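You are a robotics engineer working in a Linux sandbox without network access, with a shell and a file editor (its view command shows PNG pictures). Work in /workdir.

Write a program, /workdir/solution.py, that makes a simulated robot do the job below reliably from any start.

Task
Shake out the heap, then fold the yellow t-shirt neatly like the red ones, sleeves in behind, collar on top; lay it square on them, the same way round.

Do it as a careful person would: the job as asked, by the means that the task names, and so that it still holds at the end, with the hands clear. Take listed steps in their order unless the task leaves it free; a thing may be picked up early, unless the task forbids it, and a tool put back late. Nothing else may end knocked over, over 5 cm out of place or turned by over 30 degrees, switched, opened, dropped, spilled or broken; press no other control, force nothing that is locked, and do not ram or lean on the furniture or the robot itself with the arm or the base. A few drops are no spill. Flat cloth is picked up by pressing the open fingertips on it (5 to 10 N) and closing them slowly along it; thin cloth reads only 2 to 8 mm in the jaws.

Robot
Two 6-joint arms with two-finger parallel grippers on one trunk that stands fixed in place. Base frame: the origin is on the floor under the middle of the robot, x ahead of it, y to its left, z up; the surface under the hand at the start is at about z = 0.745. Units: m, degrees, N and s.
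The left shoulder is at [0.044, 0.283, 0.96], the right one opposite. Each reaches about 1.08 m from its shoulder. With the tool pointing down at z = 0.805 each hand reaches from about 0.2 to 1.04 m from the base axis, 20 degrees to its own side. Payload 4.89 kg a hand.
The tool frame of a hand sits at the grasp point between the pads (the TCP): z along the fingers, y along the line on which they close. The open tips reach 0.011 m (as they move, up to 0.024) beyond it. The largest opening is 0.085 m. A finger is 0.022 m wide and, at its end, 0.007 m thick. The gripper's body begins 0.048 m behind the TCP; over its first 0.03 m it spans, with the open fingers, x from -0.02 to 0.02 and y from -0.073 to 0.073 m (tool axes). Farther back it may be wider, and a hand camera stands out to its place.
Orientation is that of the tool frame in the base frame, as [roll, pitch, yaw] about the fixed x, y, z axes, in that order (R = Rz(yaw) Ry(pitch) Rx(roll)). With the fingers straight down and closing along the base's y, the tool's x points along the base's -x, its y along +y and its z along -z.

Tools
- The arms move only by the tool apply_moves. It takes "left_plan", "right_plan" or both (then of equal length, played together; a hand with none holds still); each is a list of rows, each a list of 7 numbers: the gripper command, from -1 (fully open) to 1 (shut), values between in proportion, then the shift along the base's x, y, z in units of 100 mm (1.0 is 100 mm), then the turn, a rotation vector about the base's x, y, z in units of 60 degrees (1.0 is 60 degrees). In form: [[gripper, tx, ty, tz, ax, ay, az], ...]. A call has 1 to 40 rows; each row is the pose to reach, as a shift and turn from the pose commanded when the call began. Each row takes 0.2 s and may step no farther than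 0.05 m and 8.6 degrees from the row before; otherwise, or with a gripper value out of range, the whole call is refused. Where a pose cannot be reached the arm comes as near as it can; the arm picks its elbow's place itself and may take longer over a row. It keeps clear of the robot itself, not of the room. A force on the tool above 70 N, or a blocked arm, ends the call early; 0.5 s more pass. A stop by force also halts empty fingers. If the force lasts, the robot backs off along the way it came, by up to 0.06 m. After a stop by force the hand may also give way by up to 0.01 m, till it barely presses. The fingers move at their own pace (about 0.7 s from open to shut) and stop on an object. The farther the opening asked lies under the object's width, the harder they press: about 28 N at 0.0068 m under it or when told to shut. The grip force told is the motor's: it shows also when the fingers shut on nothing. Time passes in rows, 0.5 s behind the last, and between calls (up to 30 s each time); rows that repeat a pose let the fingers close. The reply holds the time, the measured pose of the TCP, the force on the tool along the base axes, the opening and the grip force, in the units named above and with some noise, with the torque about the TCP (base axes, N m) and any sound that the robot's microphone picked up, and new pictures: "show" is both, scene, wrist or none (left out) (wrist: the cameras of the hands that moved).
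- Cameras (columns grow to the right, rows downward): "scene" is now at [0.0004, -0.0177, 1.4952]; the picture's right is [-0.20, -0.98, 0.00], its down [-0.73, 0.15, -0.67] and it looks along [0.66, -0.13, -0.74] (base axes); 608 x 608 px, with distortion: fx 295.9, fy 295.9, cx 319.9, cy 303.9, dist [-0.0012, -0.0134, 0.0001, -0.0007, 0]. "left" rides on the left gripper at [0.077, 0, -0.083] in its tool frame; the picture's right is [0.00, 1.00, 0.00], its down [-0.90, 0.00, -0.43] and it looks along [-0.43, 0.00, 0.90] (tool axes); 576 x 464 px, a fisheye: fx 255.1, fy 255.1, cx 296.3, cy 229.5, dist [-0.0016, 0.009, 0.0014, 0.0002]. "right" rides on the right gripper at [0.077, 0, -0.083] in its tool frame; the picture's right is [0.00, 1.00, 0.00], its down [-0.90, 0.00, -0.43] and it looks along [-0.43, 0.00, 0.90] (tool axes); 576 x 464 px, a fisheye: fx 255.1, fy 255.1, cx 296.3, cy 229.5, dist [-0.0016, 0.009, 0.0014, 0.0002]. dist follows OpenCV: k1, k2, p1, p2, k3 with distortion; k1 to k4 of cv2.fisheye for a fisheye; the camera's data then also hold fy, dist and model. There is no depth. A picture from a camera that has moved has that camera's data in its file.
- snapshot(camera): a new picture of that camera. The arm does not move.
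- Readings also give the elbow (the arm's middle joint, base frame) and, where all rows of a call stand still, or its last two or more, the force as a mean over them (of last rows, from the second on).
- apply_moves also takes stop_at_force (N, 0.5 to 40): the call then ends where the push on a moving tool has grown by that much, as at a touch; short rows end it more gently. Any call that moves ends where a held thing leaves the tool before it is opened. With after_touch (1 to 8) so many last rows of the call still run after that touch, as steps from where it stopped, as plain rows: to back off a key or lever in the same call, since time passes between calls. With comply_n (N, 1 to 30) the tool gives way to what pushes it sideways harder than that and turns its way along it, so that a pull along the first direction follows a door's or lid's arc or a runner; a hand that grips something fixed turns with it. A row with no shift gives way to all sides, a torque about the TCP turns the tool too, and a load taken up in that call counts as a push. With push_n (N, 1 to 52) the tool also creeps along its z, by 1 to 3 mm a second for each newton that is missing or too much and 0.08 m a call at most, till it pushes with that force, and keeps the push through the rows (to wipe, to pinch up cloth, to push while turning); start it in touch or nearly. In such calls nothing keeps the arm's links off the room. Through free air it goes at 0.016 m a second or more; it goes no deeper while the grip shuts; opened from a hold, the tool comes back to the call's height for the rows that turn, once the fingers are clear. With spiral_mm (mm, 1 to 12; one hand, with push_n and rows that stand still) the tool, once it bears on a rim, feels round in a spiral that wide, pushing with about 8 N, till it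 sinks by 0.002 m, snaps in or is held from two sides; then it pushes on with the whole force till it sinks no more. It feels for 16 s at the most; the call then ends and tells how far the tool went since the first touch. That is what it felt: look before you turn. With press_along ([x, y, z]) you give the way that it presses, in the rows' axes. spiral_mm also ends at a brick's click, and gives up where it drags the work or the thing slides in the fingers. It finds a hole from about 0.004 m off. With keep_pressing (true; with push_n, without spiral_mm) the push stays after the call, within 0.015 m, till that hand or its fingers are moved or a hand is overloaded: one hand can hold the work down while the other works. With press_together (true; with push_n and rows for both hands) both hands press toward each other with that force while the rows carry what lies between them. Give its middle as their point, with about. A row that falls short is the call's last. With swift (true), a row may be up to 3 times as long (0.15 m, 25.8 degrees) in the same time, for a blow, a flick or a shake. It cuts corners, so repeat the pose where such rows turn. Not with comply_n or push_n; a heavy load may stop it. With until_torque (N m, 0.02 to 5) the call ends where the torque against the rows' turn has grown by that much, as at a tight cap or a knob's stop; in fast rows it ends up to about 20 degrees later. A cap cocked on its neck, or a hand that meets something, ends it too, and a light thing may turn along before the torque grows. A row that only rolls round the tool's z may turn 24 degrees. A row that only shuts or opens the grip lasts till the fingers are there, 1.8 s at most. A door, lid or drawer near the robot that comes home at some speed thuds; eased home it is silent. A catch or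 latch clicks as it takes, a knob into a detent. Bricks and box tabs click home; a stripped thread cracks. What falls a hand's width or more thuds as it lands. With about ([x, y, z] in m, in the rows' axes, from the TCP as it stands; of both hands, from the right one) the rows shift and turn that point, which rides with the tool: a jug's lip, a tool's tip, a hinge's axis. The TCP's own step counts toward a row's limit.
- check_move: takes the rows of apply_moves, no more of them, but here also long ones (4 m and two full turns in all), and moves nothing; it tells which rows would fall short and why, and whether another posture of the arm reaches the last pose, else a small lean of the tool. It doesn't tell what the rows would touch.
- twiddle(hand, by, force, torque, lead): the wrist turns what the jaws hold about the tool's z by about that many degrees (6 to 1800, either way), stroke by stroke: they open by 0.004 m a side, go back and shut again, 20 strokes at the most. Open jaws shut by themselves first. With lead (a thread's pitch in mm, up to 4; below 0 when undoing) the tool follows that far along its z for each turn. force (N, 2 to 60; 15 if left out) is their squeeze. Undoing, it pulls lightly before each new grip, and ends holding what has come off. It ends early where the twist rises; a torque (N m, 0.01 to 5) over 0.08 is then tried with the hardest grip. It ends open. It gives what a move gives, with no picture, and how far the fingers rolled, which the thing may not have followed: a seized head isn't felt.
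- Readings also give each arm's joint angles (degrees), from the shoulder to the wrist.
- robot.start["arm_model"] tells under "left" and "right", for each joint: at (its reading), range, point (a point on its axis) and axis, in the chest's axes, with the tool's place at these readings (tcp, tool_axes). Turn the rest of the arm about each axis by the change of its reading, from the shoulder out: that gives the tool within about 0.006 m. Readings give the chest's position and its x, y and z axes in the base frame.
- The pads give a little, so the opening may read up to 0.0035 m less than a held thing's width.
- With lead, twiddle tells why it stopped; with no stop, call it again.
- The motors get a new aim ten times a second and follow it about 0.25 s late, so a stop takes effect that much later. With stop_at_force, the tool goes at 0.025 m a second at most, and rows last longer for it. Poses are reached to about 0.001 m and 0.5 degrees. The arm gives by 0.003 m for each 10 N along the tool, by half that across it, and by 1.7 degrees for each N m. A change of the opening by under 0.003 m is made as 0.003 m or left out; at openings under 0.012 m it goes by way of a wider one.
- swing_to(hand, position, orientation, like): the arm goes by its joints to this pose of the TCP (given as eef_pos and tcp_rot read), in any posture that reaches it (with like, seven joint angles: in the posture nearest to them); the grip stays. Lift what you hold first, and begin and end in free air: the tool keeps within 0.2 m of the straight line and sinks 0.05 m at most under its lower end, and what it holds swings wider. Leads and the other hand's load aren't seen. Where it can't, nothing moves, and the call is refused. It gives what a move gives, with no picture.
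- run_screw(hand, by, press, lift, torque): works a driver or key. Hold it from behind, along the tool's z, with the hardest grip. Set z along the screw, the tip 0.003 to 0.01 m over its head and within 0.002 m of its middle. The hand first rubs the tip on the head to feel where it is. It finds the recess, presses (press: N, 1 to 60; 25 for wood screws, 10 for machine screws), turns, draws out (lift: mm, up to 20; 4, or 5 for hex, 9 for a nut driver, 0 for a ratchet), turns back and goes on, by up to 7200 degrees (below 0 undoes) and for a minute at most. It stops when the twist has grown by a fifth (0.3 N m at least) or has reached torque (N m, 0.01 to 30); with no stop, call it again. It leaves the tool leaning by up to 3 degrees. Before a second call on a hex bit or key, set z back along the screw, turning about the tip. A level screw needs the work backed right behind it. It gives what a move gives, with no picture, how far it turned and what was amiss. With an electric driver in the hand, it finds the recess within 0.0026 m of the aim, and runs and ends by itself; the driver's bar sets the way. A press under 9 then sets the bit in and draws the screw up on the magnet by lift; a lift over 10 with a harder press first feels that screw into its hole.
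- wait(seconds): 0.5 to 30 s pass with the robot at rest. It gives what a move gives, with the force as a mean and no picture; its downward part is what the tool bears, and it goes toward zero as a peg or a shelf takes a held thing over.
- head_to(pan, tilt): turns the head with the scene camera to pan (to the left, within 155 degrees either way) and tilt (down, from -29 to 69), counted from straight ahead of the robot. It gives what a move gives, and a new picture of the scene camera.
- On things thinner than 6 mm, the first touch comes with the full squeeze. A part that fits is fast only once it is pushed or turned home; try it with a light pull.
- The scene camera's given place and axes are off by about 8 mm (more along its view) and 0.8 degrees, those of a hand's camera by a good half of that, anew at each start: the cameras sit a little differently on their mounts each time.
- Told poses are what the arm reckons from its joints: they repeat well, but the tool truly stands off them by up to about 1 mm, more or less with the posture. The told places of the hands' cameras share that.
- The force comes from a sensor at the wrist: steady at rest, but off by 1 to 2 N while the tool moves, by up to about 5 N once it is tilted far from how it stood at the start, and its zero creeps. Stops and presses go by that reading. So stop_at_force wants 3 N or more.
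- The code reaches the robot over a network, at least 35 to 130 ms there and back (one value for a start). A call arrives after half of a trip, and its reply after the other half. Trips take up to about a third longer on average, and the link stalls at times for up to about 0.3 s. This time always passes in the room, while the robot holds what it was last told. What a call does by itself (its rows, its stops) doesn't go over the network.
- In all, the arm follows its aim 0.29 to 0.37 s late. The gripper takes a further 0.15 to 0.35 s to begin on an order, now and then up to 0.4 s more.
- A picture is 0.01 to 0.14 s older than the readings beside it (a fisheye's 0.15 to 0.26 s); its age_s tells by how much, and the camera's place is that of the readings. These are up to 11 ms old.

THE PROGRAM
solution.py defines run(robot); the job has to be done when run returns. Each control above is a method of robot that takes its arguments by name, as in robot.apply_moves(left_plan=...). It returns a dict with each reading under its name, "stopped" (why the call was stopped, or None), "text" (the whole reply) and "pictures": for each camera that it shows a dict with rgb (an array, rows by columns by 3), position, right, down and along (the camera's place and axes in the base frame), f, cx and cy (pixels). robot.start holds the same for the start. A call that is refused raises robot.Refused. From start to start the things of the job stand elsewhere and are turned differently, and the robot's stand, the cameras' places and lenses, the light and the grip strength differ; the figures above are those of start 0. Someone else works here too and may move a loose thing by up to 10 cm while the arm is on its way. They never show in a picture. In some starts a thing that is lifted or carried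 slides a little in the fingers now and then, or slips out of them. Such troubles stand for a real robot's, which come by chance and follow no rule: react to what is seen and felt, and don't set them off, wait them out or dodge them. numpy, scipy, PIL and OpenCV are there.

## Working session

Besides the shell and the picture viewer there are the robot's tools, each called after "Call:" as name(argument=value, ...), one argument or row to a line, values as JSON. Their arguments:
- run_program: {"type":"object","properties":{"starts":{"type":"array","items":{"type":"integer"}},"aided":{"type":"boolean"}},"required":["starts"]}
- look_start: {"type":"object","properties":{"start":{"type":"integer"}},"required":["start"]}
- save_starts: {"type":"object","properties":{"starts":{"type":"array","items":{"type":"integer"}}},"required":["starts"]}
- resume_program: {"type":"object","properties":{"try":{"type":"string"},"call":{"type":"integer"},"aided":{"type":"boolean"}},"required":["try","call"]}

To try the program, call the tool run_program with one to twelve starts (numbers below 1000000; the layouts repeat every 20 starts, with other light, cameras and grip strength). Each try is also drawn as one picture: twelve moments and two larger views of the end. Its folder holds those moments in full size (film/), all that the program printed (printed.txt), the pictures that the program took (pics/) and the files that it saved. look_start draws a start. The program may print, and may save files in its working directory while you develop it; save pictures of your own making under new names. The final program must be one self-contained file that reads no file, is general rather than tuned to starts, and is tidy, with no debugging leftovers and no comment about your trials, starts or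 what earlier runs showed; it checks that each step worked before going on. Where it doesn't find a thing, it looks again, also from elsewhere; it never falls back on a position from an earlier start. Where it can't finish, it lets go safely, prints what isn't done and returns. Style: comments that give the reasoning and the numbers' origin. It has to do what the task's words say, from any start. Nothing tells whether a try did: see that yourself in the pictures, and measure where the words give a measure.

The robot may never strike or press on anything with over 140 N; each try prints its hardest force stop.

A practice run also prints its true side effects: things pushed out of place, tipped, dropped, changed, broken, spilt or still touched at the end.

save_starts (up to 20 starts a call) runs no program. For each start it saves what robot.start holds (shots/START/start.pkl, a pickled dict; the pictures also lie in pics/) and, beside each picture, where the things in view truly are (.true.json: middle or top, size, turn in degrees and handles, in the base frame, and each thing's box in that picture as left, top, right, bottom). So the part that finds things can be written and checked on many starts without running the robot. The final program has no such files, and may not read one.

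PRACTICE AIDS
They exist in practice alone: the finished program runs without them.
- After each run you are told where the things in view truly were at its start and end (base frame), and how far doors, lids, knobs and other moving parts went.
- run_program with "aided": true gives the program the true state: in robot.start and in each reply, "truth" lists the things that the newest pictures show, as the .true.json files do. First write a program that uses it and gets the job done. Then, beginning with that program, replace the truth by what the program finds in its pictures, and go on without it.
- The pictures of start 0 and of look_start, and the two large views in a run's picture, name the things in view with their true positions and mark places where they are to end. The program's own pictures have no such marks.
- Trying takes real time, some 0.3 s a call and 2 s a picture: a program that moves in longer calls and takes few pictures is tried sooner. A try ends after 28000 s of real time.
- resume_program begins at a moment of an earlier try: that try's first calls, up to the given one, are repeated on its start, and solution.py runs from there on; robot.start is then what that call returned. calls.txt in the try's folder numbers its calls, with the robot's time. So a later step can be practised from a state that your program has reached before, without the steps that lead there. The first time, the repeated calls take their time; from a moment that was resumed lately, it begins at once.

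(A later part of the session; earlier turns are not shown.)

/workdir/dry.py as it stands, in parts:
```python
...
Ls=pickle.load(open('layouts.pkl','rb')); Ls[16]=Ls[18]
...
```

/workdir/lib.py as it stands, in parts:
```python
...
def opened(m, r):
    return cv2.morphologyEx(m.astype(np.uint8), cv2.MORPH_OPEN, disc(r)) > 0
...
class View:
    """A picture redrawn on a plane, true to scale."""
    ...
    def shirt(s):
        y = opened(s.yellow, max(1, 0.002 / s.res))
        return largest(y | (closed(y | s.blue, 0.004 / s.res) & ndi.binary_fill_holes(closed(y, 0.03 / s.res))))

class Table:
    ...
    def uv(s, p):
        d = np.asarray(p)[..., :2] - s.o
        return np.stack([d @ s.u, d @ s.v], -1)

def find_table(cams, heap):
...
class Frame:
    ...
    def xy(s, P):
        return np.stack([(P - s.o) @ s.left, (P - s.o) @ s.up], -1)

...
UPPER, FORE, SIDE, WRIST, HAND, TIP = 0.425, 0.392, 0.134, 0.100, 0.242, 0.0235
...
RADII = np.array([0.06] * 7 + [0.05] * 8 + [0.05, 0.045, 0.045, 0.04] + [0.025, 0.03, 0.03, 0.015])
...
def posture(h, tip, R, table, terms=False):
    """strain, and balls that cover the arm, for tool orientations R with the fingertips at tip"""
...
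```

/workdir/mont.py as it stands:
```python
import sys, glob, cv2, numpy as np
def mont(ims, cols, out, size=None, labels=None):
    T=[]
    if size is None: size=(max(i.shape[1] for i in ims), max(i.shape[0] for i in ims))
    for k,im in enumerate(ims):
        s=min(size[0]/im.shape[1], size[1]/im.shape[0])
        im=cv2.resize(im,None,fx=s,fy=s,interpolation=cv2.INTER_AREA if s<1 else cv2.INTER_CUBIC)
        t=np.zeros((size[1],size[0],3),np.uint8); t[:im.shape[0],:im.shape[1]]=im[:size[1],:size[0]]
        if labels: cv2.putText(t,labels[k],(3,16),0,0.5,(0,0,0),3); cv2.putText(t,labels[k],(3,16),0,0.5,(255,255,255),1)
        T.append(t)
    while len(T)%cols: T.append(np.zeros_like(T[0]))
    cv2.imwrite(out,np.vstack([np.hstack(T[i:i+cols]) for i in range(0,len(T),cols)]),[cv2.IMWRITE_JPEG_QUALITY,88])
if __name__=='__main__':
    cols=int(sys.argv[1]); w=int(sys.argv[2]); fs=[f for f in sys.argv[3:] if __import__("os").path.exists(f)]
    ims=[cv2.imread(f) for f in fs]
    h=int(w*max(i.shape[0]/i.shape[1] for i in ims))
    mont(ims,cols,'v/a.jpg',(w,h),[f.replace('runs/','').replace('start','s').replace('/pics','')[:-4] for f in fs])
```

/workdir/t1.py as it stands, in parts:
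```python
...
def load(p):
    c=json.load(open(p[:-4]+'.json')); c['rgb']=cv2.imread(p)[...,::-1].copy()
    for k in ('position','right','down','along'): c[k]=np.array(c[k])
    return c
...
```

```bash
cd /workdir && cat > last.py <<'EOF'
import sys,glob,cv2
from mont import mont
def pics(run,names,crop,pick=-1):
    ims=[];L=[]
    for d in sorted(glob.glob(f'runs/{run}_start*')):
        fs=sorted(f for n in names.split(',') for f in glob.glob(f'{d}/d*_{n}.png'))
        if not fs: continue
        f=fs[pick]; im=cv2.imread(f); n=im.shape[0]; c=int(n*(1-crop)/2); ims.append(im[c:n-c,c:n-c]); L.append(f.split('start')[1][:-4])
    return ims,L
if __name__=='__main__':
    ims,L=pics(sys.argv[1],sys.argv[2],float(sys.argv[3]) if len(sys.argv)>3 else 0.6,int(sys.argv[4]) if len(sys.argv)>4 else -1)
    mont(ims,4,'v/a.jpg',(380,380),L)
EOF
python3 last.py 015 laid,end,pat 0.62; for s in 25 27 26 20 31 33 34 39 22 24 37 35; do echo == $s; grep -E "^(packet|pile|  stage|  drag|TRUTH (half|laid|end|pat))" runs/015_start$s/log.txt | sed 's/TRUTH \([a-z]*\) open [0-9.]* top \([0-9.]*\).*/\1 top \2/' | tr '\n' '|' | sed 's/top \([0-9.]*\)|/\1 /g' | tr '|' '\n' | cut -c1-130; done
```

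```text
== 25
pile [0.543, -0.434] [0.951, 0.308] [0.209, 0.233]
half 0.798 packet [0.675, -0.049] 4.718 [0.202, 0.226] out [0.002, 0.002, 0.002, 0.007]
  stage [0.0, 0.0]
laid 0.819 packet [0.542, -0.437] 13.928 [0.215, 0.232] out [0.002, 0.002, 0.008, 0.007]
pat 0.817 packet [0.542, -0.436] 13.928 [0.215, 0.233] out [0.002, 0.001, 0.007, 0.009]
== 27
pile [0.617, -0.397] [0.877, 0.48] [0.211, 0.234]
half 0.781 packet [0.746, -0.005] -0.574 [0.219, 0.247] out [0.002, 0.003, 0.002, 0.006]
  stage [0.12, 0.0]
laid 0.818 packet [0.568, -0.292] 31.168 [0.214, 0.225] out [0.005, 0.002, 0.003, 0.006]
  drag [-0.115, -0.013] -2.5 -0.013 -0.006
end 0.819 packet [0.617, -0.395] 30.168 [0.233, 0.22] out [0.01, 0.004, 0.007, 0.007]
== 26
pile [0.664, -0.474] [0.976, 0.216] [0.211, 0.235]
half 0.782 packet [0.754, -0.062] -3.615 [0.206, 0.232] out [0.002, 0.002, 0.006, 0.002]
  stage [0.12, -0.0]
laid 0.816 packet [0.635, -0.356] 14.462 [0.195, 0.234] out [0.001, 0.003, 0.006, 0.003]
  drag [-0.121, -0.002] -2.0 -0.002 0.001
end 0.822 packet [0.661, -0.469] 13.962 [0.217, 0.23] out [0.004, 0.002, 0.007, 0.002]
== 20
pile [0.542, -0.505] [0.992, -0.128] [0.215, 0.241]
half 0.792 packet [0.763, -0.098] -1.075 [0.219, 0.244] out [0.003, 0.003, 0.004, 0.015]
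  stage [0.0, 0.0]
laid 0.818 packet [0.545, -0.505] -6.358 [0.229, 0.236] out [0.008, 0.001, 0.001, 0.011]
pat 0.818 packet [0.545, -0.507] -6.358 [0.229, 0.237] out [0.007, 0.001, 0.002, 0.011]
== 31
pile [0.576, -0.471] [0.99, 0.14] [0.21, 0.235]
half 0.782 packet [0.751, -0.064] -0.822 [0.222, 0.236] out [0.0, 0.004, 0.005, 0.01]
  stage [0.12, -0.0]
laid 0.82 packet [0.545, -0.354] 11.06 [0.2, 0.226] out [0.002, 0.003, 0.002, 0.01]
  drag [-0.121, 0.008] -3.0 0.008 0.01
end 0.823 packet [0.571, -0.467] 8.56 [0.217, 0.225] out [0.002, 0.004, 0.005, 0.012]
== 33
pile [0.425, -0.535] [0.99, -0.14] [0.212, 0.238]
half 0.78 packet [0.634, -0.097] -2.392 [0.214, 0.238] out [0.002, 0.002, 0.002, 0.015]
  stage [0.0, 0.0]
== 34
pile [0.611, -0.378] [0.944, 0.331] [0.21, 0.233]
half 0.779 packet [0.708, 0.098] 2.367 [0.209, 0.234] out [0.003, 0.003, 0.001, 0.015]
  stage [0.27, 0.0]
laid 0.777 packet [0.508, -0.134] 17.809 [0.196, 0.21] out [0.007, 0.003, 0.006, 0.009]
  drag [-0.263, 0.024] 1.5 0.024 0.006
end 0.836 packet [0.611, -0.381] 20.809 [0.232, 0.217] out [0.003, 0.002, 0.002, 0.009]
== 39
pile [0.694, -0.485] [0.978, 0.21] [0.205, 0.228]
half 0.787 packet [0.834, -0.104] -1.696 [0.198, 0.229] out [0.002, 0.001, 0.003, 0.009]
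  stage [0.12, 0.0]
laid 0.816 packet [0.677, -0.367] 15.124 [0.183, 0.218] out [0.003, 0.001, 0.003, 0.008]
  drag [-0.118, -0.014] -3.0 -0.014 -0.005
end 0.82 packet [0.698, -0.481] 11.124 [0.204, 0.218] out [0.005, 0.002, 0.003, 0.01]
== 22
pile [0.657, -0.527] [0.907, -0.422] [0.209, 0.234]
half 0.783 packet [0.767, -0.156] 3.398 [0.209, 0.234] out [0.001, 0.003, 0.004, 0.012]
  stage [0.046, -0.095]
laid 0.818 packet [0.587, -0.455] -25.45 [0.202, 0.213] out [0.004, 0.001, 0.006, 0.01]
  drag [-0.035, 0.094] 0.5 -0.024 -0.023
end 0.825 packet [0.654, -0.505] -22.95 [0.211, 0.224] out [0.009, 0.001, 0.006, 0.01]
  drag [-0.019, 0.012] -2.0 0.005 0.038
end 0.826 packet [0.648, -0.523] -23.45 [0.223, 0.224] out [0.004, 0.002, 0.003, 0.009]
== 24
pile [0.485, -0.575] [0.913, -0.408] [0.206, 0.231]
half 0.787 packet [0.648, -0.103] -0.936 [0.205, 0.24] out [0.001, 0.003, 0.001, 0.011]
  stage [0.026, -0.037]
laid 0.822 packet [0.475, -0.546] -26.063 [0.22, 0.227] out [0.001, 0.001, 0.006, 0.009]
  drag [-0.022, 0.021] 2.0 0.005 0.009
end 0.821 packet [0.47, -0.567] -21.063 [0.224, 0.225] out [0.009, 0.002, 0.004, 0.009]
== 37
pile [0.634, -0.635] [1.0, -0.03] [0.208, 0.233]
half 0.802 packet [0.783, -0.218] -2.422 [0.206, 0.218] out [0.002, 0.003, 0.005, 0.01]
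  stage [0.15, -0.0]
laid 0.822 packet [0.62, -0.48] 3.295 [0.18, 0.209] out [0.004, 0.002, 0.006, 0.013]
  drag [-0.156, 0.005] -5.0 0.005 0.007
end 0.819 packet [0.628, -0.622] 3.295 [0.202, 0.223] out [0.002, 0.002, 0.006, 0.011]
== 35
pile [0.689, -0.619] [0.967, -0.255] [0.211, 0.235]
half 0.795 packet [0.823, -0.147] 1.469 [0.211, 0.232] out [0.002, 0.002, 0.002, 0.001]
  stage [0.127, -0.127]
laid 0.831 packet [0.594, -0.464] -10.279 [0.193, 0.212] out [0.003, 0.001, 0.002, 0.006]
  drag [-0.136, 0.121] -4.5 0.034 0.025
end 0.829 packet [0.602, -0.6] -7.279 [0.226, 0.196] out [0.004, 0.003, 0.005, 0.004]
  drag [-0.008, 0.088] -7.5 -0.008 0.006
end 0.821 packet [0.669, -0.613] -12.779 [0.221, 0.227] out [0.005, 0.003, 0.005, 0.006]
```

View /workdir/v/a.jpg

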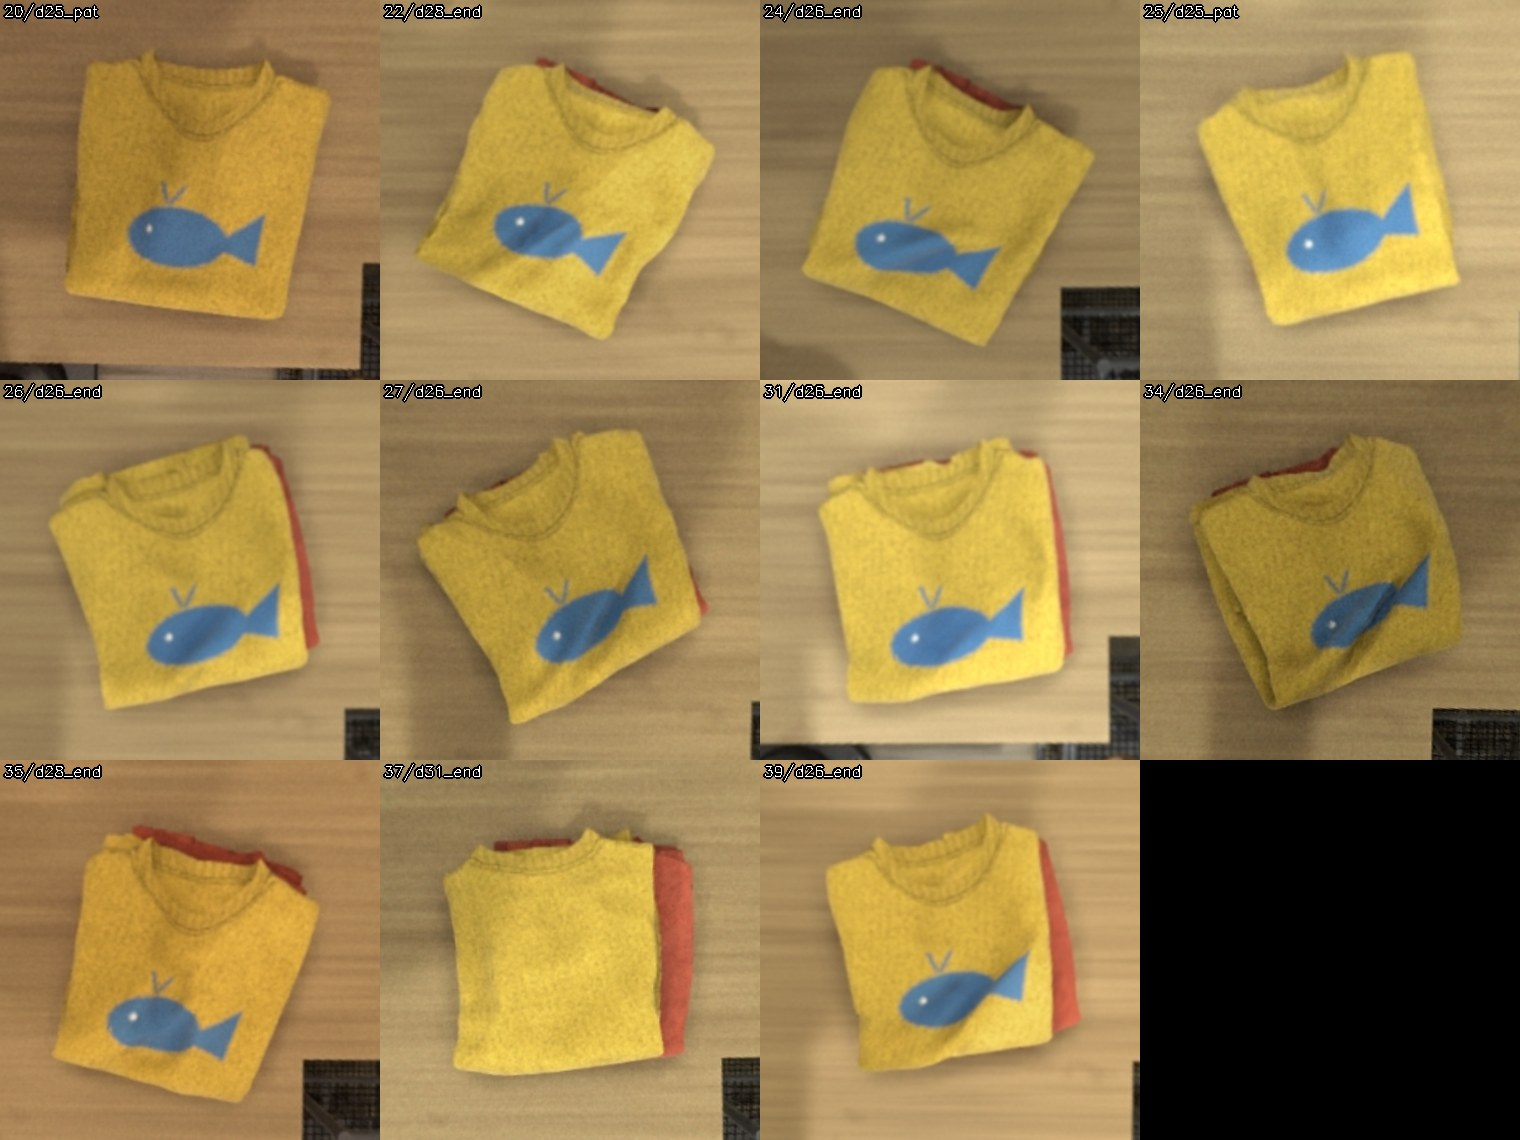

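```bash
cd /workdir && for s in 26 27 39 34; do echo == $s; awk '/  stage/{f=1} f' runs/015_start$s/log.txt | grep -E "mv|drag" | sed "s/('l'[^)]*)//; s/r=[0-9]* //" | tail -n 14 | cut -c1-150; done; grep -n SHORT -B3 runs/015_start33/log.txt | cut -c1-250; grep "out of reach" runs/015_start33/log.txt
```

```text
== 26
   mv t=179.0 6 ('r', [0.6582, -0.4373, 0.8869], [-3, 12], [0.6, -0.2, 1.1], 0.0504)   RED [0.67, -0.473]
   mv t=180.3 3 ('r', [0.659, -0.4413, 0.8191], [-3, 12], [1.0, -0.3, 1.0], 0.0504)   RED [0.67, -0.473]
   mv t=181.2 1 ('r', [0.6588, -0.4411, 0.8172], [-3, 12], [0.6, 0.1, 1.0], 0.0504)   RED [0.67, -0.473]
   mv t=182.1 1 ('r', [0.6586, -0.441, 0.8145], [-3, 12], [1.2, -0.6, 1.3], 0.0504)   RED [0.67, -0.473]
   mv t=183.0 1 ('r', [0.6587, -0.4411, 0.813], [-3, 12], [0.5, -0.1, 1.8], 0.0504)   RED [0.67, -0.473]
   mv t=185.2 1 ('r', [0.659, -0.4399, 0.8178], [-3, 12], [-0.5, 2.5, 12.4], 0.0075)   RED [0.67, -0.473]
  drag [-0.121, -0.002] -2.0 -0.002 0.001
   mv t=186.3 2 ('r', [0.6633, -0.4635, 0.8441], [-3, 12], [0.3, -0.2, 0.2], 0.0072)   RED [0.67, -0.473]
   mv t=187.4 2 ('r', [0.6771, -0.5263, 0.8439], [-3, 12], [0.3, 0.8, 0.2], 0.0072)   RED [0.675, -0.491]
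   mv t=188.5 1 ('r', [0.6828, -0.5547, 0.8272], [-3, 12], [-0.1, 0.8, 0.1], 0.0072)   RED [0.675, -0.492]
   mv t=189.8 1 ('r', [0.683, -0.5549, 0.8271], [-3, 12], [-0.1, 0.0, 0.2], 0.03)   RED [0.675, -0.492]
   mv t=190.8 1 ('r', [0.6898, -0.589, 0.8349], [-3, 12], [0.6, -0.2, 0.0], 0.03)   RED [0.675, -0.492]
   mv t=193.1 8  ('r', [0.7036, -0.4742, 1.0842], [0, 0], [0.3, -0.8, -0.3], 0.0849)   RED [0.675, -0.492]
   mv t=196.0 9 ('r', [0.4726, -0.5344, 0.877], [25, 0], [1.2, 0.2, -0.3], 0.0849)   RED [0.675, -0.492]
== 27
   mv t=174.0 6 ('r', [0.6107, -0.3747, 0.8864], [-6, 10], [-0.1, 0.8, -0.5], 0.0503)   RED [0.611, -0.389]
   mv t=175.3 3 ('r', [0.6061, -0.3676, 0.8187], [-6, 10], [-0.8, 0.1, -0.3], 0.0503)   RED [0.611, -0.389]
   mv t=176.2 1 ('r', [0.6062, -0.3674, 0.8163], [-6, 10], [-0.5, 0.1, 0.0], 0.0503)   RED [0.611, -0.389]
   mv t=177.1 1 ('r', [0.6061, -0.3674, 0.815], [-6, 10], [-0.6, 0.3, -0.1], 0.0503)   RED [0.611, -0.389]
   mv t=178.0 1 ('r', [0.6062, -0.3675, 0.8133], [-6, 10], [-0.5, 0.7, 0.1], 0.0503)   RED [0.611, -0.389]
   mv t=180.3 1 ('r', [0.6062, -0.3667, 0.8157], [-6, 10], [-1.9, 2.6, 5.6], 0.0083)   RED [0.611, -0.389]
  drag [-0.115, -0.013] -2.5 -0.013 -0.006
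   mv t=182.0 5 ('r', [0.6143, -0.388, 0.8691], [-6, 10], [-0.6, 0.5, -1.6], 0.0077)   RED [0.611, -0.389]
   mv t=183.7 5 ('r', [0.639, -0.4452, 0.8688], [-6, 10], [-1.4, 0.5, -0.9], 0.0077)   RED [0.616, -0.399]
   mv t=185.2 4 ('r', [0.6499, -0.4706, 0.8264], [-6, 10], [-0.6, 1.2, -0.3], 0.0077)   RED [0.617, -0.4]
   mv t=186.8 1 ('r', [0.6498, -0.4706, 0.8266], [-6, 10], [-0.5, 0.7, 0.0], 0.0296)   RED [0.617, -0.4]
   mv t=187.7 1 ('r', [0.6665, -0.5015, 0.8354], [-6, 10], [-0.5, 0.5, -0.5], 0.0296)   RED [0.617, -0.4]
   mv t=190.0 8  ('r', [0.6565, -0.3962, 1.0826], [0, 0], [-0.3, 0.1, -1.1], 0.0848)   RED [0.617, -0.4]
   mv t=192.7 9 ('r', [0.4494, -0.5055, 0.8772], [25, 0], [0.5, -0.5, 0.0], 0.0848)   RED [0.617, -0.4]
== 39
   mv t=167.5 1  ('r', [0.6033, -0.4696, 0.8236], [0, 0], [0.1, -0.2, 0.7], 0.0252)   RED [0.693, -0.485]
   mv t=168.8 1  ('r', [0.5736, -0.4763, 0.8352], [0, 0], [0.4, 0.2, -0.2], 0.0252)   RED [0.693, -0.485]
   mv t=173.2 18  ('r', [0.7092, -0.3675, 1.0838], [0, 0], [0.0, -0.2, -0.3], 0.0853)   RED [0.693, -0.485]
   mv t=175.5 6 ('r', [0.6919, -0.4385, 0.8873], [0, 0], [-0.2, -0.2, 0.4], 0.0504)   RED [0.693, -0.485]
   mv t=176.9 3 ('r', [0.6919, -0.4385, 0.8151], [0, 0], [-1.2, 0.2, 6.5], 0.0504)   RED [0.693, -0.485]
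   mv t=182.7 1 ('r', [0.6924, -0.438, 0.8181], [0, 0], [-0.4, 2.7, 11.6], 0.0084)   RED [0.693, -0.485]
  drag [-0.118, -0.014] -3.0 -0.014 -0.005
   mv t=184.3 4 ('r', [0.6939, -0.461, 0.8447], [0, 0], [-0.1, 0.4, -0.2], 0.008)   RED [0.693, -0.485]
   mv t=186.1 5 ('r', [0.701, -0.5242, 0.8448], [0, 0], [-0.2, 0.6, 0.0], 0.008)   RED [0.7, -0.51]
   mv t=187.5 3 ('r', [0.7037, -0.5527, 0.828], [0, 0], [-0.4, 0.8, 0.1], 0.0084)   RED [0.7, -0.51]
   mv t=189.1 1 ('r', [0.7036, -0.5526, 0.8281], [0, 0], [-0.6, -0.2, 0.3], 0.0304)   RED [0.7, -0.51]
   mv t=190.2 1 ('r', [0.7112, -0.5875, 0.8359], [0, 0], [-0.4, 0.5, -0.2], 0.0304)   RED [0.7, -0.51]
   mv t=192.6 8  ('r', [0.7346, -0.4853, 1.0836], [0, 0], [0.0, -0.1, 0.0], 0.0853)   RED [0.7, -0.51]
   mv t=195.4 9 ('r', [0.4998, -0.5448, 0.8756], [35, 0], [-2.9, -0.6, -0.2], 0.0853)   RED [0.7, -0.51]
== 34
   mv t=170.1 6 ('r', [0.5372, -0.2081, 0.8458], [-4, 11], [0.2, 0.0, -0.5], 0.0599)   RED [0.619, -0.375]
   mv t=171.5 3 ('r', [0.5405, -0.2173, 0.7787], [-4, 11], [-0.4, 0.2, 0.5], 0.0599)   RED [0.619, -0.375]
   mv t=172.4 1 ('r', [0.5406, -0.2172, 0.7776], [-4, 11], [-0.5, 0.2, 0.3], 0.0599)   RED [0.619, -0.375]
   mv t=173.4 1 ('r', [0.5406, -0.2173, 0.7757], [-4, 11], [0.2, -0.1, 0.2], 0.0599)   RED [0.619, -0.375]
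   mv t=174.3 1 ('r', [0.5406, -0.2172, 0.774], [-4, 11], [-0.4, 0.5, 1.2], 0.0599)   RED [0.619, -0.375]
   mv t=177.2 1 ('r', [0.541, -0.2167, 0.7774], [-4, 11], [-0.9, 2.6, 9.3], 0.0081)   RED [0.619, -0.375]
  drag [-0.263, 0.024] 1.5 0.024 0.006
   mv t=180.0 10 ('r', [0.5618, -0.2649, 0.8792], [-4, 11], [0.3, 0.6, -0.8], 0.0078)   RED [0.619, -0.375]
   mv t=182.8 10 ('r', [0.6194, -0.3936, 0.8792], [-6, 6], [-0.5, 0.6, -0.4], 0.0078)   RED [0.62, -0.377]
   mv t=184.7 6 ('r', [0.6455, -0.4488, 0.8279], [-6, -6], [-0.6, 1.6, 1.7], 0.0078)   RED [0.62, -0.377]
   mv t=186.1 1 ('r', [0.6455, -0.449, 0.8274], [-6, -6], [0.1, 0.1, 0.5], 0.0296)   RED [0.62, -0.377]
   mv t=187.0 1 ('r', [0.6566, -0.482, 0.835], [-6, -6], [-0.4, 0.2, -0.3], 0.0296)   RED [0.62, -0.377]
   mv t=189.4 8  ('r', [0.651, -0.3772, 1.0835], [0, 0], [0.0, -0.4, -0.5], 0.0847)   RED [0.62, -0.377]
   mv t=192.2 9 ('r', [0.4322, -0.4592, 0.8787], [16, 0], [0.9, 0.1, -0.2], 0.0847)   RED [0.62, -0.377]
99-   mv t=167.6 r=2023 26 ('l', [0.5562, -0.4587, 1.0271], [18, -43], [-1.8, -2.2, -1.4], 0.006) ('r', [0.5382, -0.6528, 1.0351], [0, 5], [0.7, 0.6, -0.4], 0.006)   RED [0.426, -0.532]
100-   mv t=171.4 r=2062 15 ('l', [0.3455, -0.4404, 0.8232], [0, -8], [0.4, -0.9, 1.2], 0.006) ('r', [0.3213, -0.6235, 0.8233], [0, 8], [1.1, 0.4, 0.1], 0.006)   RED [0.426, -0.532]
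101-   mv t=172.8 r=2076 1 ('l', [0.3455, -0.4402, 0.8233], [0, -8], [-0.2, -0.5, 1.1], 0.0249) ('r', [0.3213, -0.6235, 0.8233], [0, 8], [0.7, 0.1, 0.2], 0.0252)   RED [0.426, -0.532]
102:   mv t=173.7 r=2084 1 ('l', [0.3456, -0.4402, 0.8233], [0, -8], [-0.1, -0.4, 0.6], 0.0249) ('r', [0.291, -0.6192, 0.8355], [0, 8], [0.1, -0.2, 0.0], 0.0252)  SHORT RED [0.426, -0.532]
left hand out of reach, approached as far as the arm can: row 1 (row 1: the arm would meet the other arm; short by 0.032 m and 0.0 degrees)
```

```bash
cd /workdir && python3 - <<'EOF'
import cv2,glob
from mont import mont
ims=[];L=[]
for s in (26,27,34):
    fs=sorted(glob.glob(f'runs/015_start{s}/pics/*_right.png'))[-7:-2]
    for f in fs[1:]: ims.append(cv2.imread(f)); L.append(f[9:])
mont(ims,4,'v/a.jpg',(400,322),L)
EOF
```

```text
(no output)
```

View /workdir/v/a.jpg

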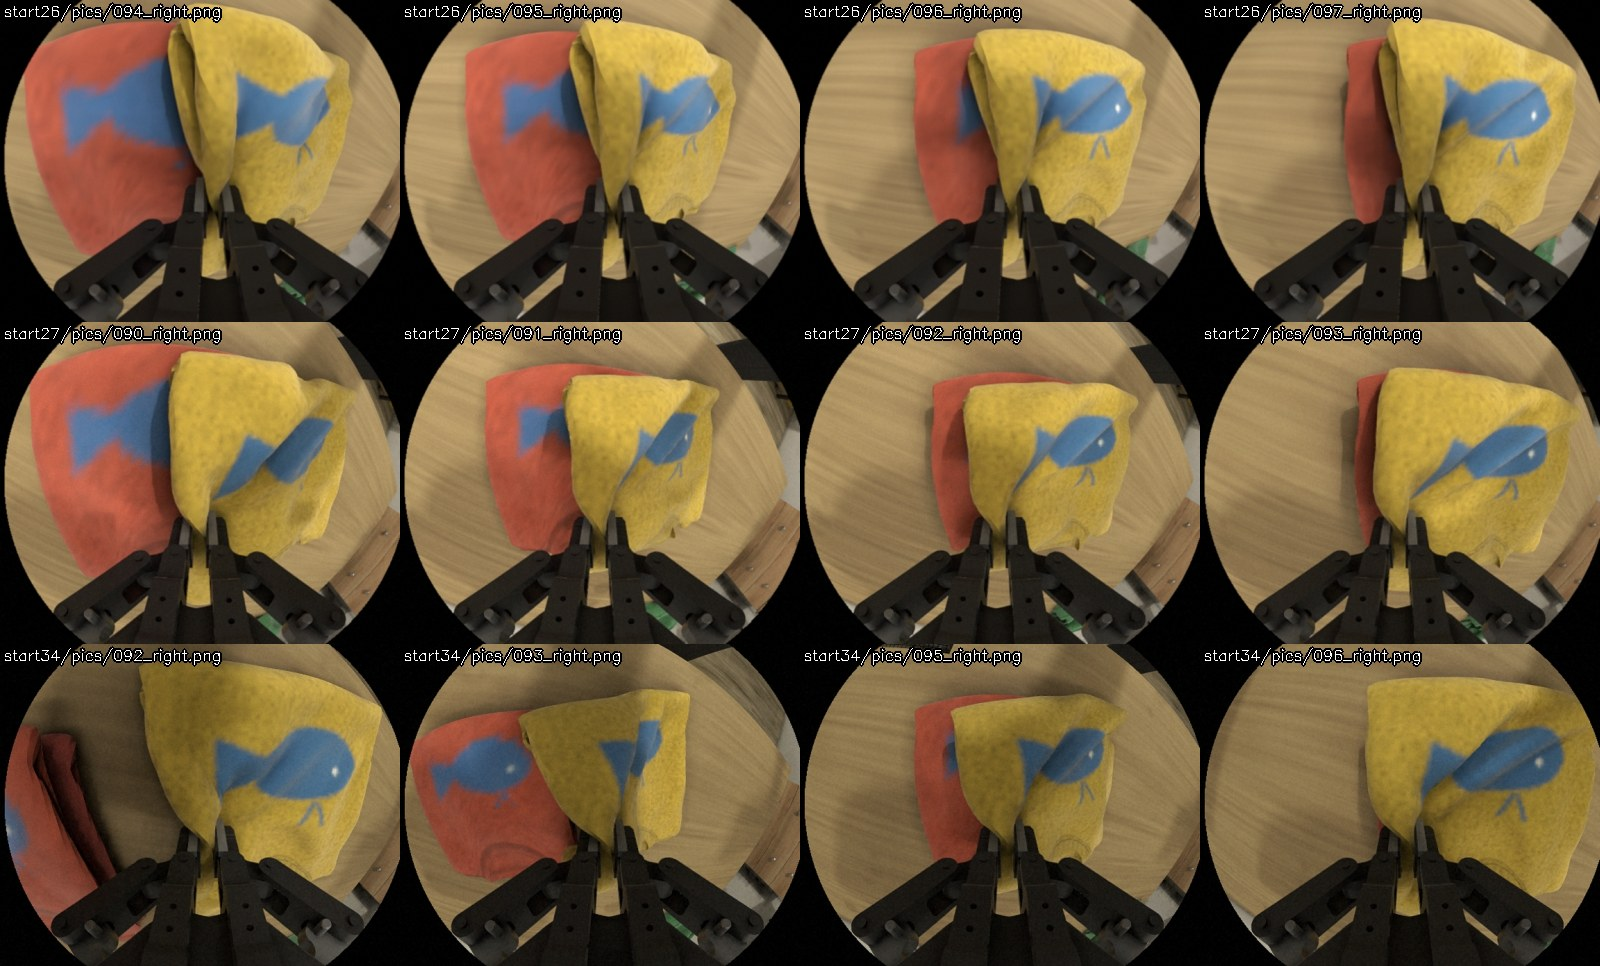

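```bash
cd /workdir && cat > e.py <<'EOF'
from dry import *
T=Table(Ls[13]['o'],0)
def B(h,p,rot):
    R=Rot.from_euler('xyz',rot,degrees=True); return posture(h,np.array(p)+TIP*R.apply(Z),R,T)[1][0]
a=B('left',[0.3416,-0.4358,0.8255],[178.8,7.7,82.2]); b=B('right',[0.2863,-0.6212,0.8355],[-179,-8.1,81.9])
d=np.linalg.norm(a[:,None]-b[None],axis=-1); g=d-RADII[:,None]-RADII
for k in np.argsort(g.ravel())[:8]:
    i,j=np.unravel_index(k,g.shape); print(i,j,d[i,j].round(3),g[i,j].round(3),a[i].round(3),b[j].round(3))
print(b.round(3))
EOF
python3 e.py; grep -h '"size"' -A3 shots/7/pics/000_scene.true.json | tr -d ' \n' | cut -c1-300; grep -E "^(flat|TRUTH (dangle|spread|hem|flat))" runs/015_start37/log.txt | cut -c1-200; python3 mont.py 4 400 runs/015_start37/d*_{dangle,spread,hem,flat}.png
```

```text
14 1 0.103 -0.007 [ 0.277 -0.324  1.053] [ 0.182 -0.363  1.044]
14 2 0.127 0.017 [ 0.277 -0.324  1.053] [ 0.178 -0.351  1.128]
14 0 0.14 0.03 [ 0.277 -0.324  1.053] [ 0.186 -0.375  0.96 ]
17 0 0.16 0.055 [ 0.341 -0.417  0.965] [ 0.186 -0.375  0.96 ]
15 1 0.168 0.058 [ 0.341 -0.4    1.085] [ 0.182 -0.363  1.044]
16 1 0.166 0.061 [ 0.341 -0.409  1.025] [ 0.182 -0.363  1.044]
21 0 0.152 0.062 [ 0.302 -0.424  0.874] [ 0.186 -0.375  0.96 ]
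15 2 0.176 0.066 [ 0.341 -0.4    1.085] [ 0.178 -0.351  1.128]
[[ 0.186 -0.375  0.96 ]
 [ 0.182 -0.363  1.044]
 [ 0.178 -0.351  1.128]
 [ 0.174 -0.339  1.212]
 [ 0.169 -0.327  1.296]
 [ 0.165 -0.316  1.38 ]
 [ 0.039 -0.36   1.38 ]
 [ 0.053 -0.401  1.332]
 [ 0.068 -0.443  1.283]
 [ 0.083 -0.484  1.234]
 [ 0.097 -0.525  1.186]
 [ 0.112 -0.566  1.137]
 [ 0.126 -0.607  1.088]
 [ 0.199 -0.581  1.088]
 [ 0.271 -0.555  1.088]
 [ 0.286 -0.658  1.095]
 [ 0.286 -0.65   1.035]
 [ 0.286 -0.641  0.975]
 [ 0.286 -0.633  0.915]
 [ 0.297 -0.558  0.929]
 [ 0.326 -0.634  0.884]
 [ 0.247 -0.623  0.886]
 [ 0.286 -0.621  0.836]]
{"time_s":0.0,"things":[{"name":"yellowt-shirt","centre":[0.665,0.096,0.777],"corners":[[0.564,0.114,0.765],[0.687,-0.028,0.75],[0.789,0.086,0.755],[0.613,0.18,0.789]],"top_z":0.837,"own_corners":[[0.64,0.151,0.746],[0.691,0.105,0.746],[0.665,-0.011,0.749],[0.632,0.065,0.746]],"lies_open":0.18,"neck
TRUTH dangle open 0.19 top 1.05 [[0.636, -0.164, 0.747], [0.66, -0.28, 0.784], [0.645, -0.432, 1.016], [0.687, -0.136, 0.758]] [0.605, -0.365, 0.806] box [[0.574, -0.391, 0.849], [0.64, -0.453, 1.034]
TRUTH spread open 0.59 top 0.832 [[0.781, -0.084, 0.747], [0.731, -0.424, 0.752], [0.505, -0.461, 0.798], [0.495, 0.038, 0.747]] [0.523, -0.229, 0.747] box [[0.495, 0.038, 0.747], [0.501, -0.482, 0.81
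TRUTH hem open 0.61 top 0.779 [[0.781, -0.084, 0.747], [0.731, -0.424, 0.752], [0.505, -0.461, 0.759], [0.496, 0.038, 0.747]] [0.523, -0.228, 0.746] box [[0.496, -0.478, 0.765], [0.734, -0.423, 0.762]
TRUTH dangle open 0.31 top 1.046 [[0.611, -0.269, 0.781], [0.713, -0.183, 0.747], [0.586, -0.152, 0.758], [0.639, -0.429, 1.034]] [0.676, -0.389, 0.792] box [[0.57, -0.393, 0.819], [0.664, -0.457, 1.0
TRUTH spread open 0.7 top 0.827 [[0.837, -0.408, 0.749], [0.788, -0.083, 0.747], [0.506, -0.002, 0.767], [0.499, -0.444, 0.816]] [0.573, -0.258, 0.751] box [[0.473, -0.009, 0.752], [0.504, -0.476, 0.8
TRUTH hem open 0.72 top 0.771 [[0.837, -0.408, 0.749], [0.788, -0.083, 0.747], [0.506, -0.002, 0.767], [0.512, -0.525, 0.765]] [0.573, -0.258, 0.751] box [[0.473, -0.009, 0.752], [0.505, -0.534, 0.76]
TRUTH flat open 0.91 top 0.779 [[0.883, -0.386, 0.75], [0.884, -0.056, 0.746], [0.546, -0.038, 0.746], [0.549, -0.369, 0.746]] [0.422, -0.187, 0.747] box [[0.477, -0.383, 0.751], [0.889, -0.382, 0.757
flat [0.887, -0.22] [-0.998, 0.065] 0.484 0.354
```

View /workdir/v/a.jpg

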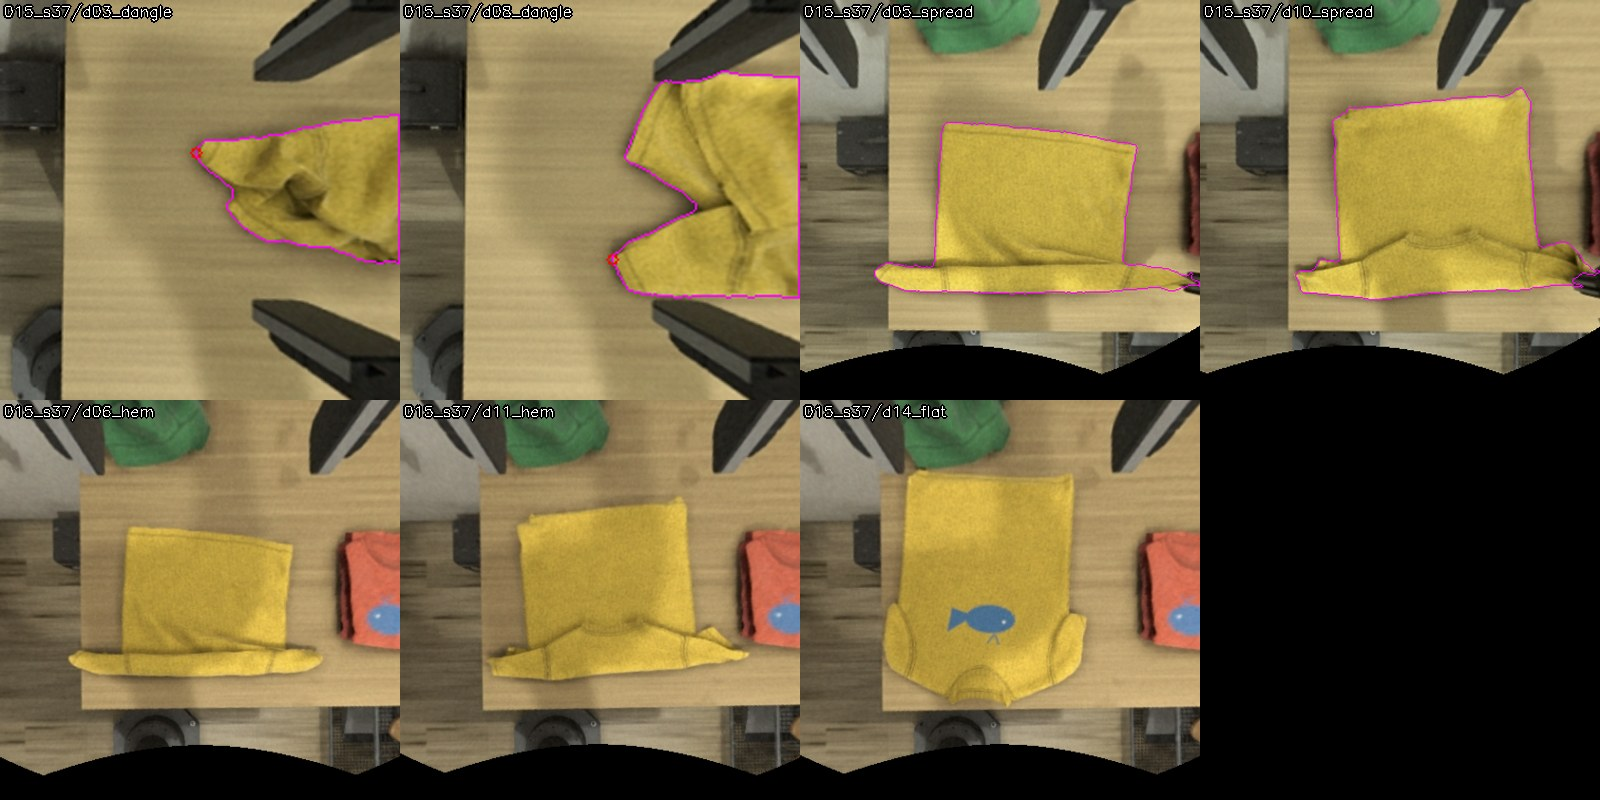

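```bash
cd /workdir && python3 last.py 015 half 0.45; python3 -c "
import json
for t in json.load(open('shots/7/pics/000_scene.true.json'))['things']:
    if 'red' in t['name']: print(t)"; grep -h -A1 -B1 "aim" runs/015_start{25,37,35}/log.txt | grep aim | tr '\n' ' ' | sed 's/  aim//g' | fold -w 250
```

```text
{'name': 'folded red t-shirt', 'centre': [0.611, -0.389, 0.776], 'size': [0.215, 0.244, 0.021], 'yaw': -60.0, 'tilt': 0, 'foot_top_z': [0.766, 0.786], 'box': [443, 305, 554, 382]}
{'name': 'folded red t-shirt', 'centre': [0.617, -0.381, 0.755], 'size': [0.215, 0.244, 0.021], 'yaw': -63.0, 'tilt': 0, 'foot_top_z': [0.743, 0.767], 'box': [439, 321, 531, 384]}
 [0.012, 0.0]  [-0.0, 0.002]  [0.002, -0.001]  [-0.004, 0.0]  [-0.0, 0.013]  [-0.0, 0.005]  [0.0, -0.013]  [0.0, -0.001]  [0.015, -0.008]  [0.007, -0.004]  [0.004, 0.0]  [-0.005, -0.0]  [0.015, -0.007]  [0.011, -0.0]  [0.007, -0.002]  [0.002, 0.0]  [
-0.002, 0.003]  [0.001, 0.001]  [-0.006, 0.004]  [0.007, 0.001]  [0.001, 0.012]  [0.0, 0.002]  [0.0, 0.001]  [-0.0, -0.003]  [0.008, 0.001]  [0.009, 0.003]  [-0.024, 0.002]  [0.011, -0.001]  [0.009, 0.005]  [0.005, 0.002]  [0.0, -0.003]  [0.003, -0.0
04]  [-0.0, -0.002]  [-0.002, -0.006]  [-0.004, -0.003]  [-0.0, 0.004]  [-0.0, 0.001]  [0.0, -0.01]  [0.0, -0.002]  [0.0, -0.005]  [-0.005, 0.004]  [-0.017, -0.0]  [-0.014, -0.0]  [-0.002, -0.003]  [-0.008, -0.0]  [-0.001, -0.003]  [-0.007, 0.001] 
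```

View /workdir/v/a.jpg

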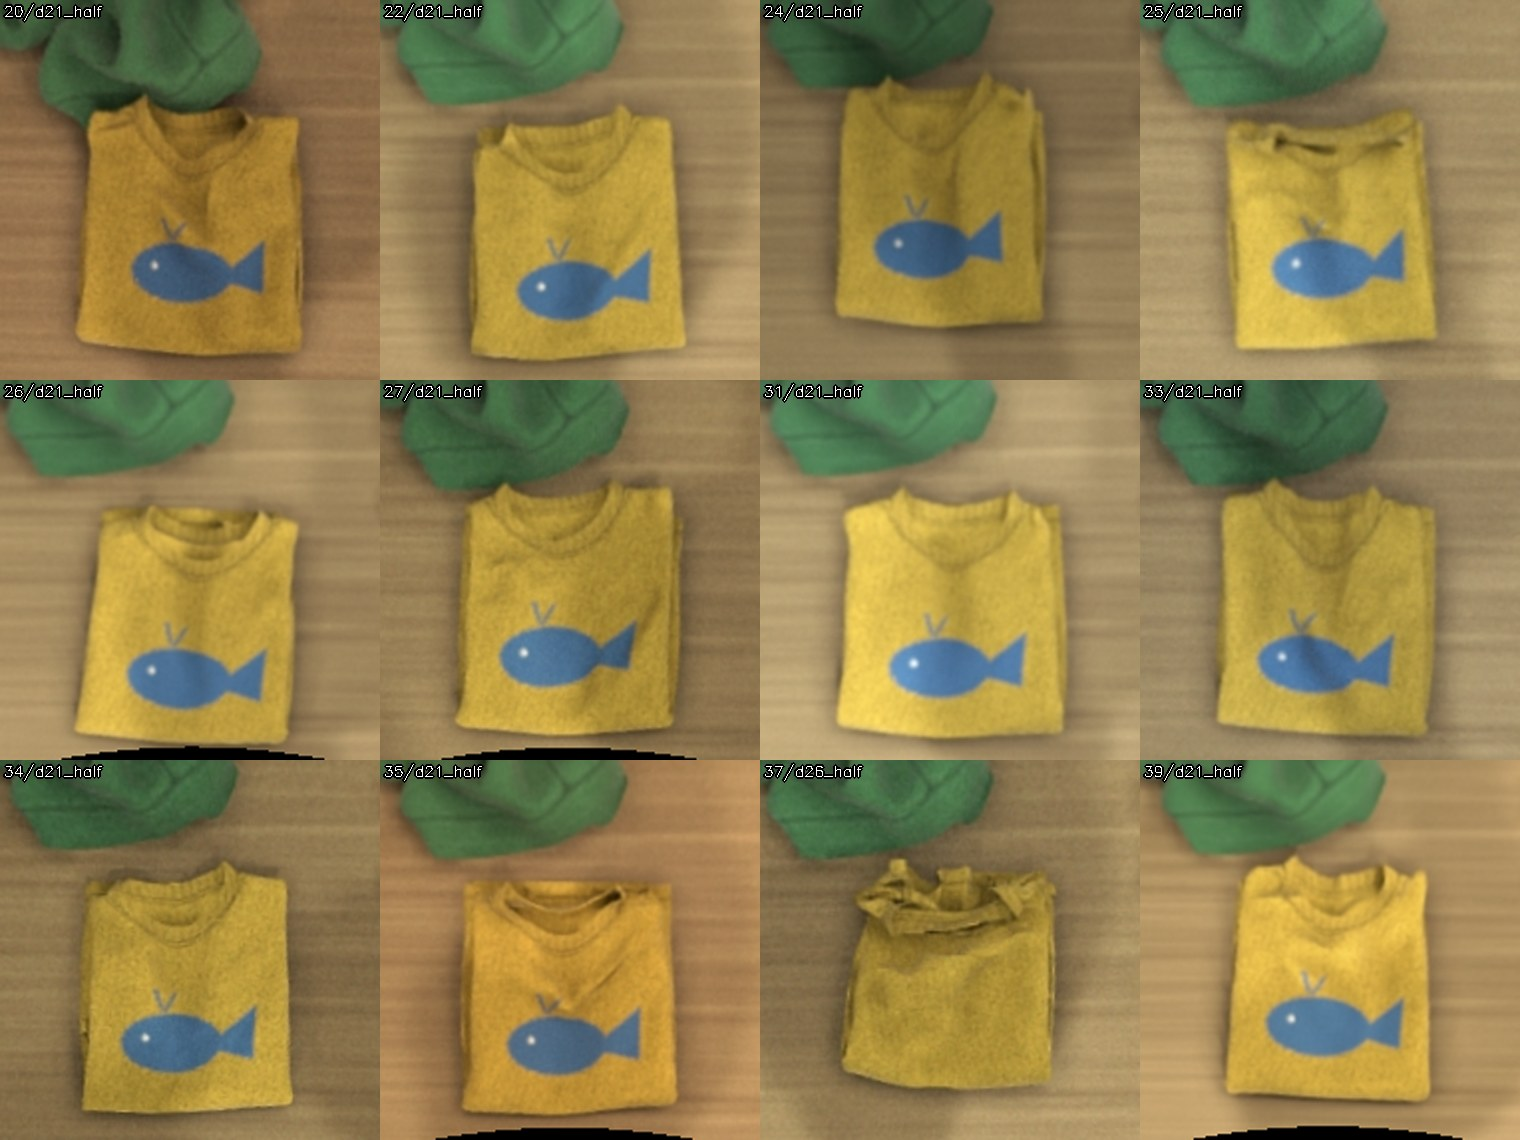

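```bash
cd /workdir && cat t1.py | head -12; cat > e.py <<'EOF'
from lib import *
import glob,t1,pickle,re
Ls=pickle.load(open('layouts.pkl','rb'))
for d in sorted(glob.glob('runs/015_start*')):
    s=int(d.split('start')[1]); f=sorted(glob.glob(d+'/pics/*_right.png'))
    cam=t1.load(f[1]); w=View(cam,Ls[s%20]['o']+[0.3,-0.2],0.4,0.004); heap=w.xy[w.shirt()].mean(0)
    t=time.time(); T,q=find_table([cam],heap)
    print(s,f[1][-14:],Ls[s%20]['o'].round(3),open(d+'/log.txt').readline().strip()[:40],T.o.round(3),round(np.degrees(T.angle),1),round(q),round(time.time()-t,1), 'shorts',T.uv(w.xy[opened(w.green,2)])[:,0].min().round(3))
EOF
python3 e.py
```

```text
from lib import *
import glob, json, geo
def load(p):
    c=json.load(open(p[:-4]+'.json')); c['rgb']=cv2.imread(p)[...,::-1].copy()
    for k in ('position','right','down','along'): c[k]=np.array(c[k])
    return c
if __name__=='__main__':
  for d in sorted(glob.glob('runs/008_*')):
    out=[]
    for p in sorted(glob.glob(d+'/pics/*_left.png')+glob.glob(d+'/pics/*_right.png')):
        c=load(p)
        if c['position'][2]<1.08: continue
20 /001_right.png [0.352 0.114] table [0.357, 0.126] 1.0 174.41476 [0.348 0.129] 0.0 120 0.5 shorts 0.528
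22 /001_right.png [0.402 0.076] table [0.394, 0.074] 0.0 317.20685 [0.393 0.078] 0.0 117 0.5 shorts 0.518
24 /001_right.png [0.229 0.114] table [0.24, 0.113] 0.5 232.68282 [0.258 0.116] 0.5 118 0.5 shorts 0.509
25 /001_right.png [0.305 0.162] table [0.3, 0.176] 0.5 248.36476 [0.291 0.171] 0.0 120 0.5 shorts 0.514
26 /001_right.png [0.392 0.168] table [0.392, 0.173] -0.5 249.31581 [0.395 0.174] -0.5 121 0.5 shorts 0.522
27 /001_right.png [0.348 0.213] table [0.349, 0.219] 0.5 313.34882 [0.359 0.221] 0.0 112 0.5 shorts 0.521
31 /001_right.png [0.403 0.175] table [0.387, 0.174] -0.5 278.92102 [0.386 0.174] -0.5 125 0.5 shorts 0.518
33 /001_right.png [0.263 0.119] table [0.253, 0.127] 0.0 269.46872 [0.249 0.122] -0.5 124 0.5 shorts 0.523
34 /001_right.png [0.347 0.323] table [0.335, 0.317] 0.5 191.55338 [0.361 0.327] -0.5 64 0.5 shorts 0.5
35 /001_right.png [0.452 0.062] table [0.451, 0.07] 0.5 205.46466 [0.452 0.071] 0.5 112 0.5 shorts 0.522
37 /001_right.png [0.395 0.018] table [0.397, 0.016] -0.5 263.29468 [0.398 0.017] 0.0 118 0.5 shorts 0.517
39 /001_right.png [0.448 0.121] table [0.446, 0.118] 0.5 259.3545 [0.458 0.116] 0.0 103 0.5 shorts 0.505
```

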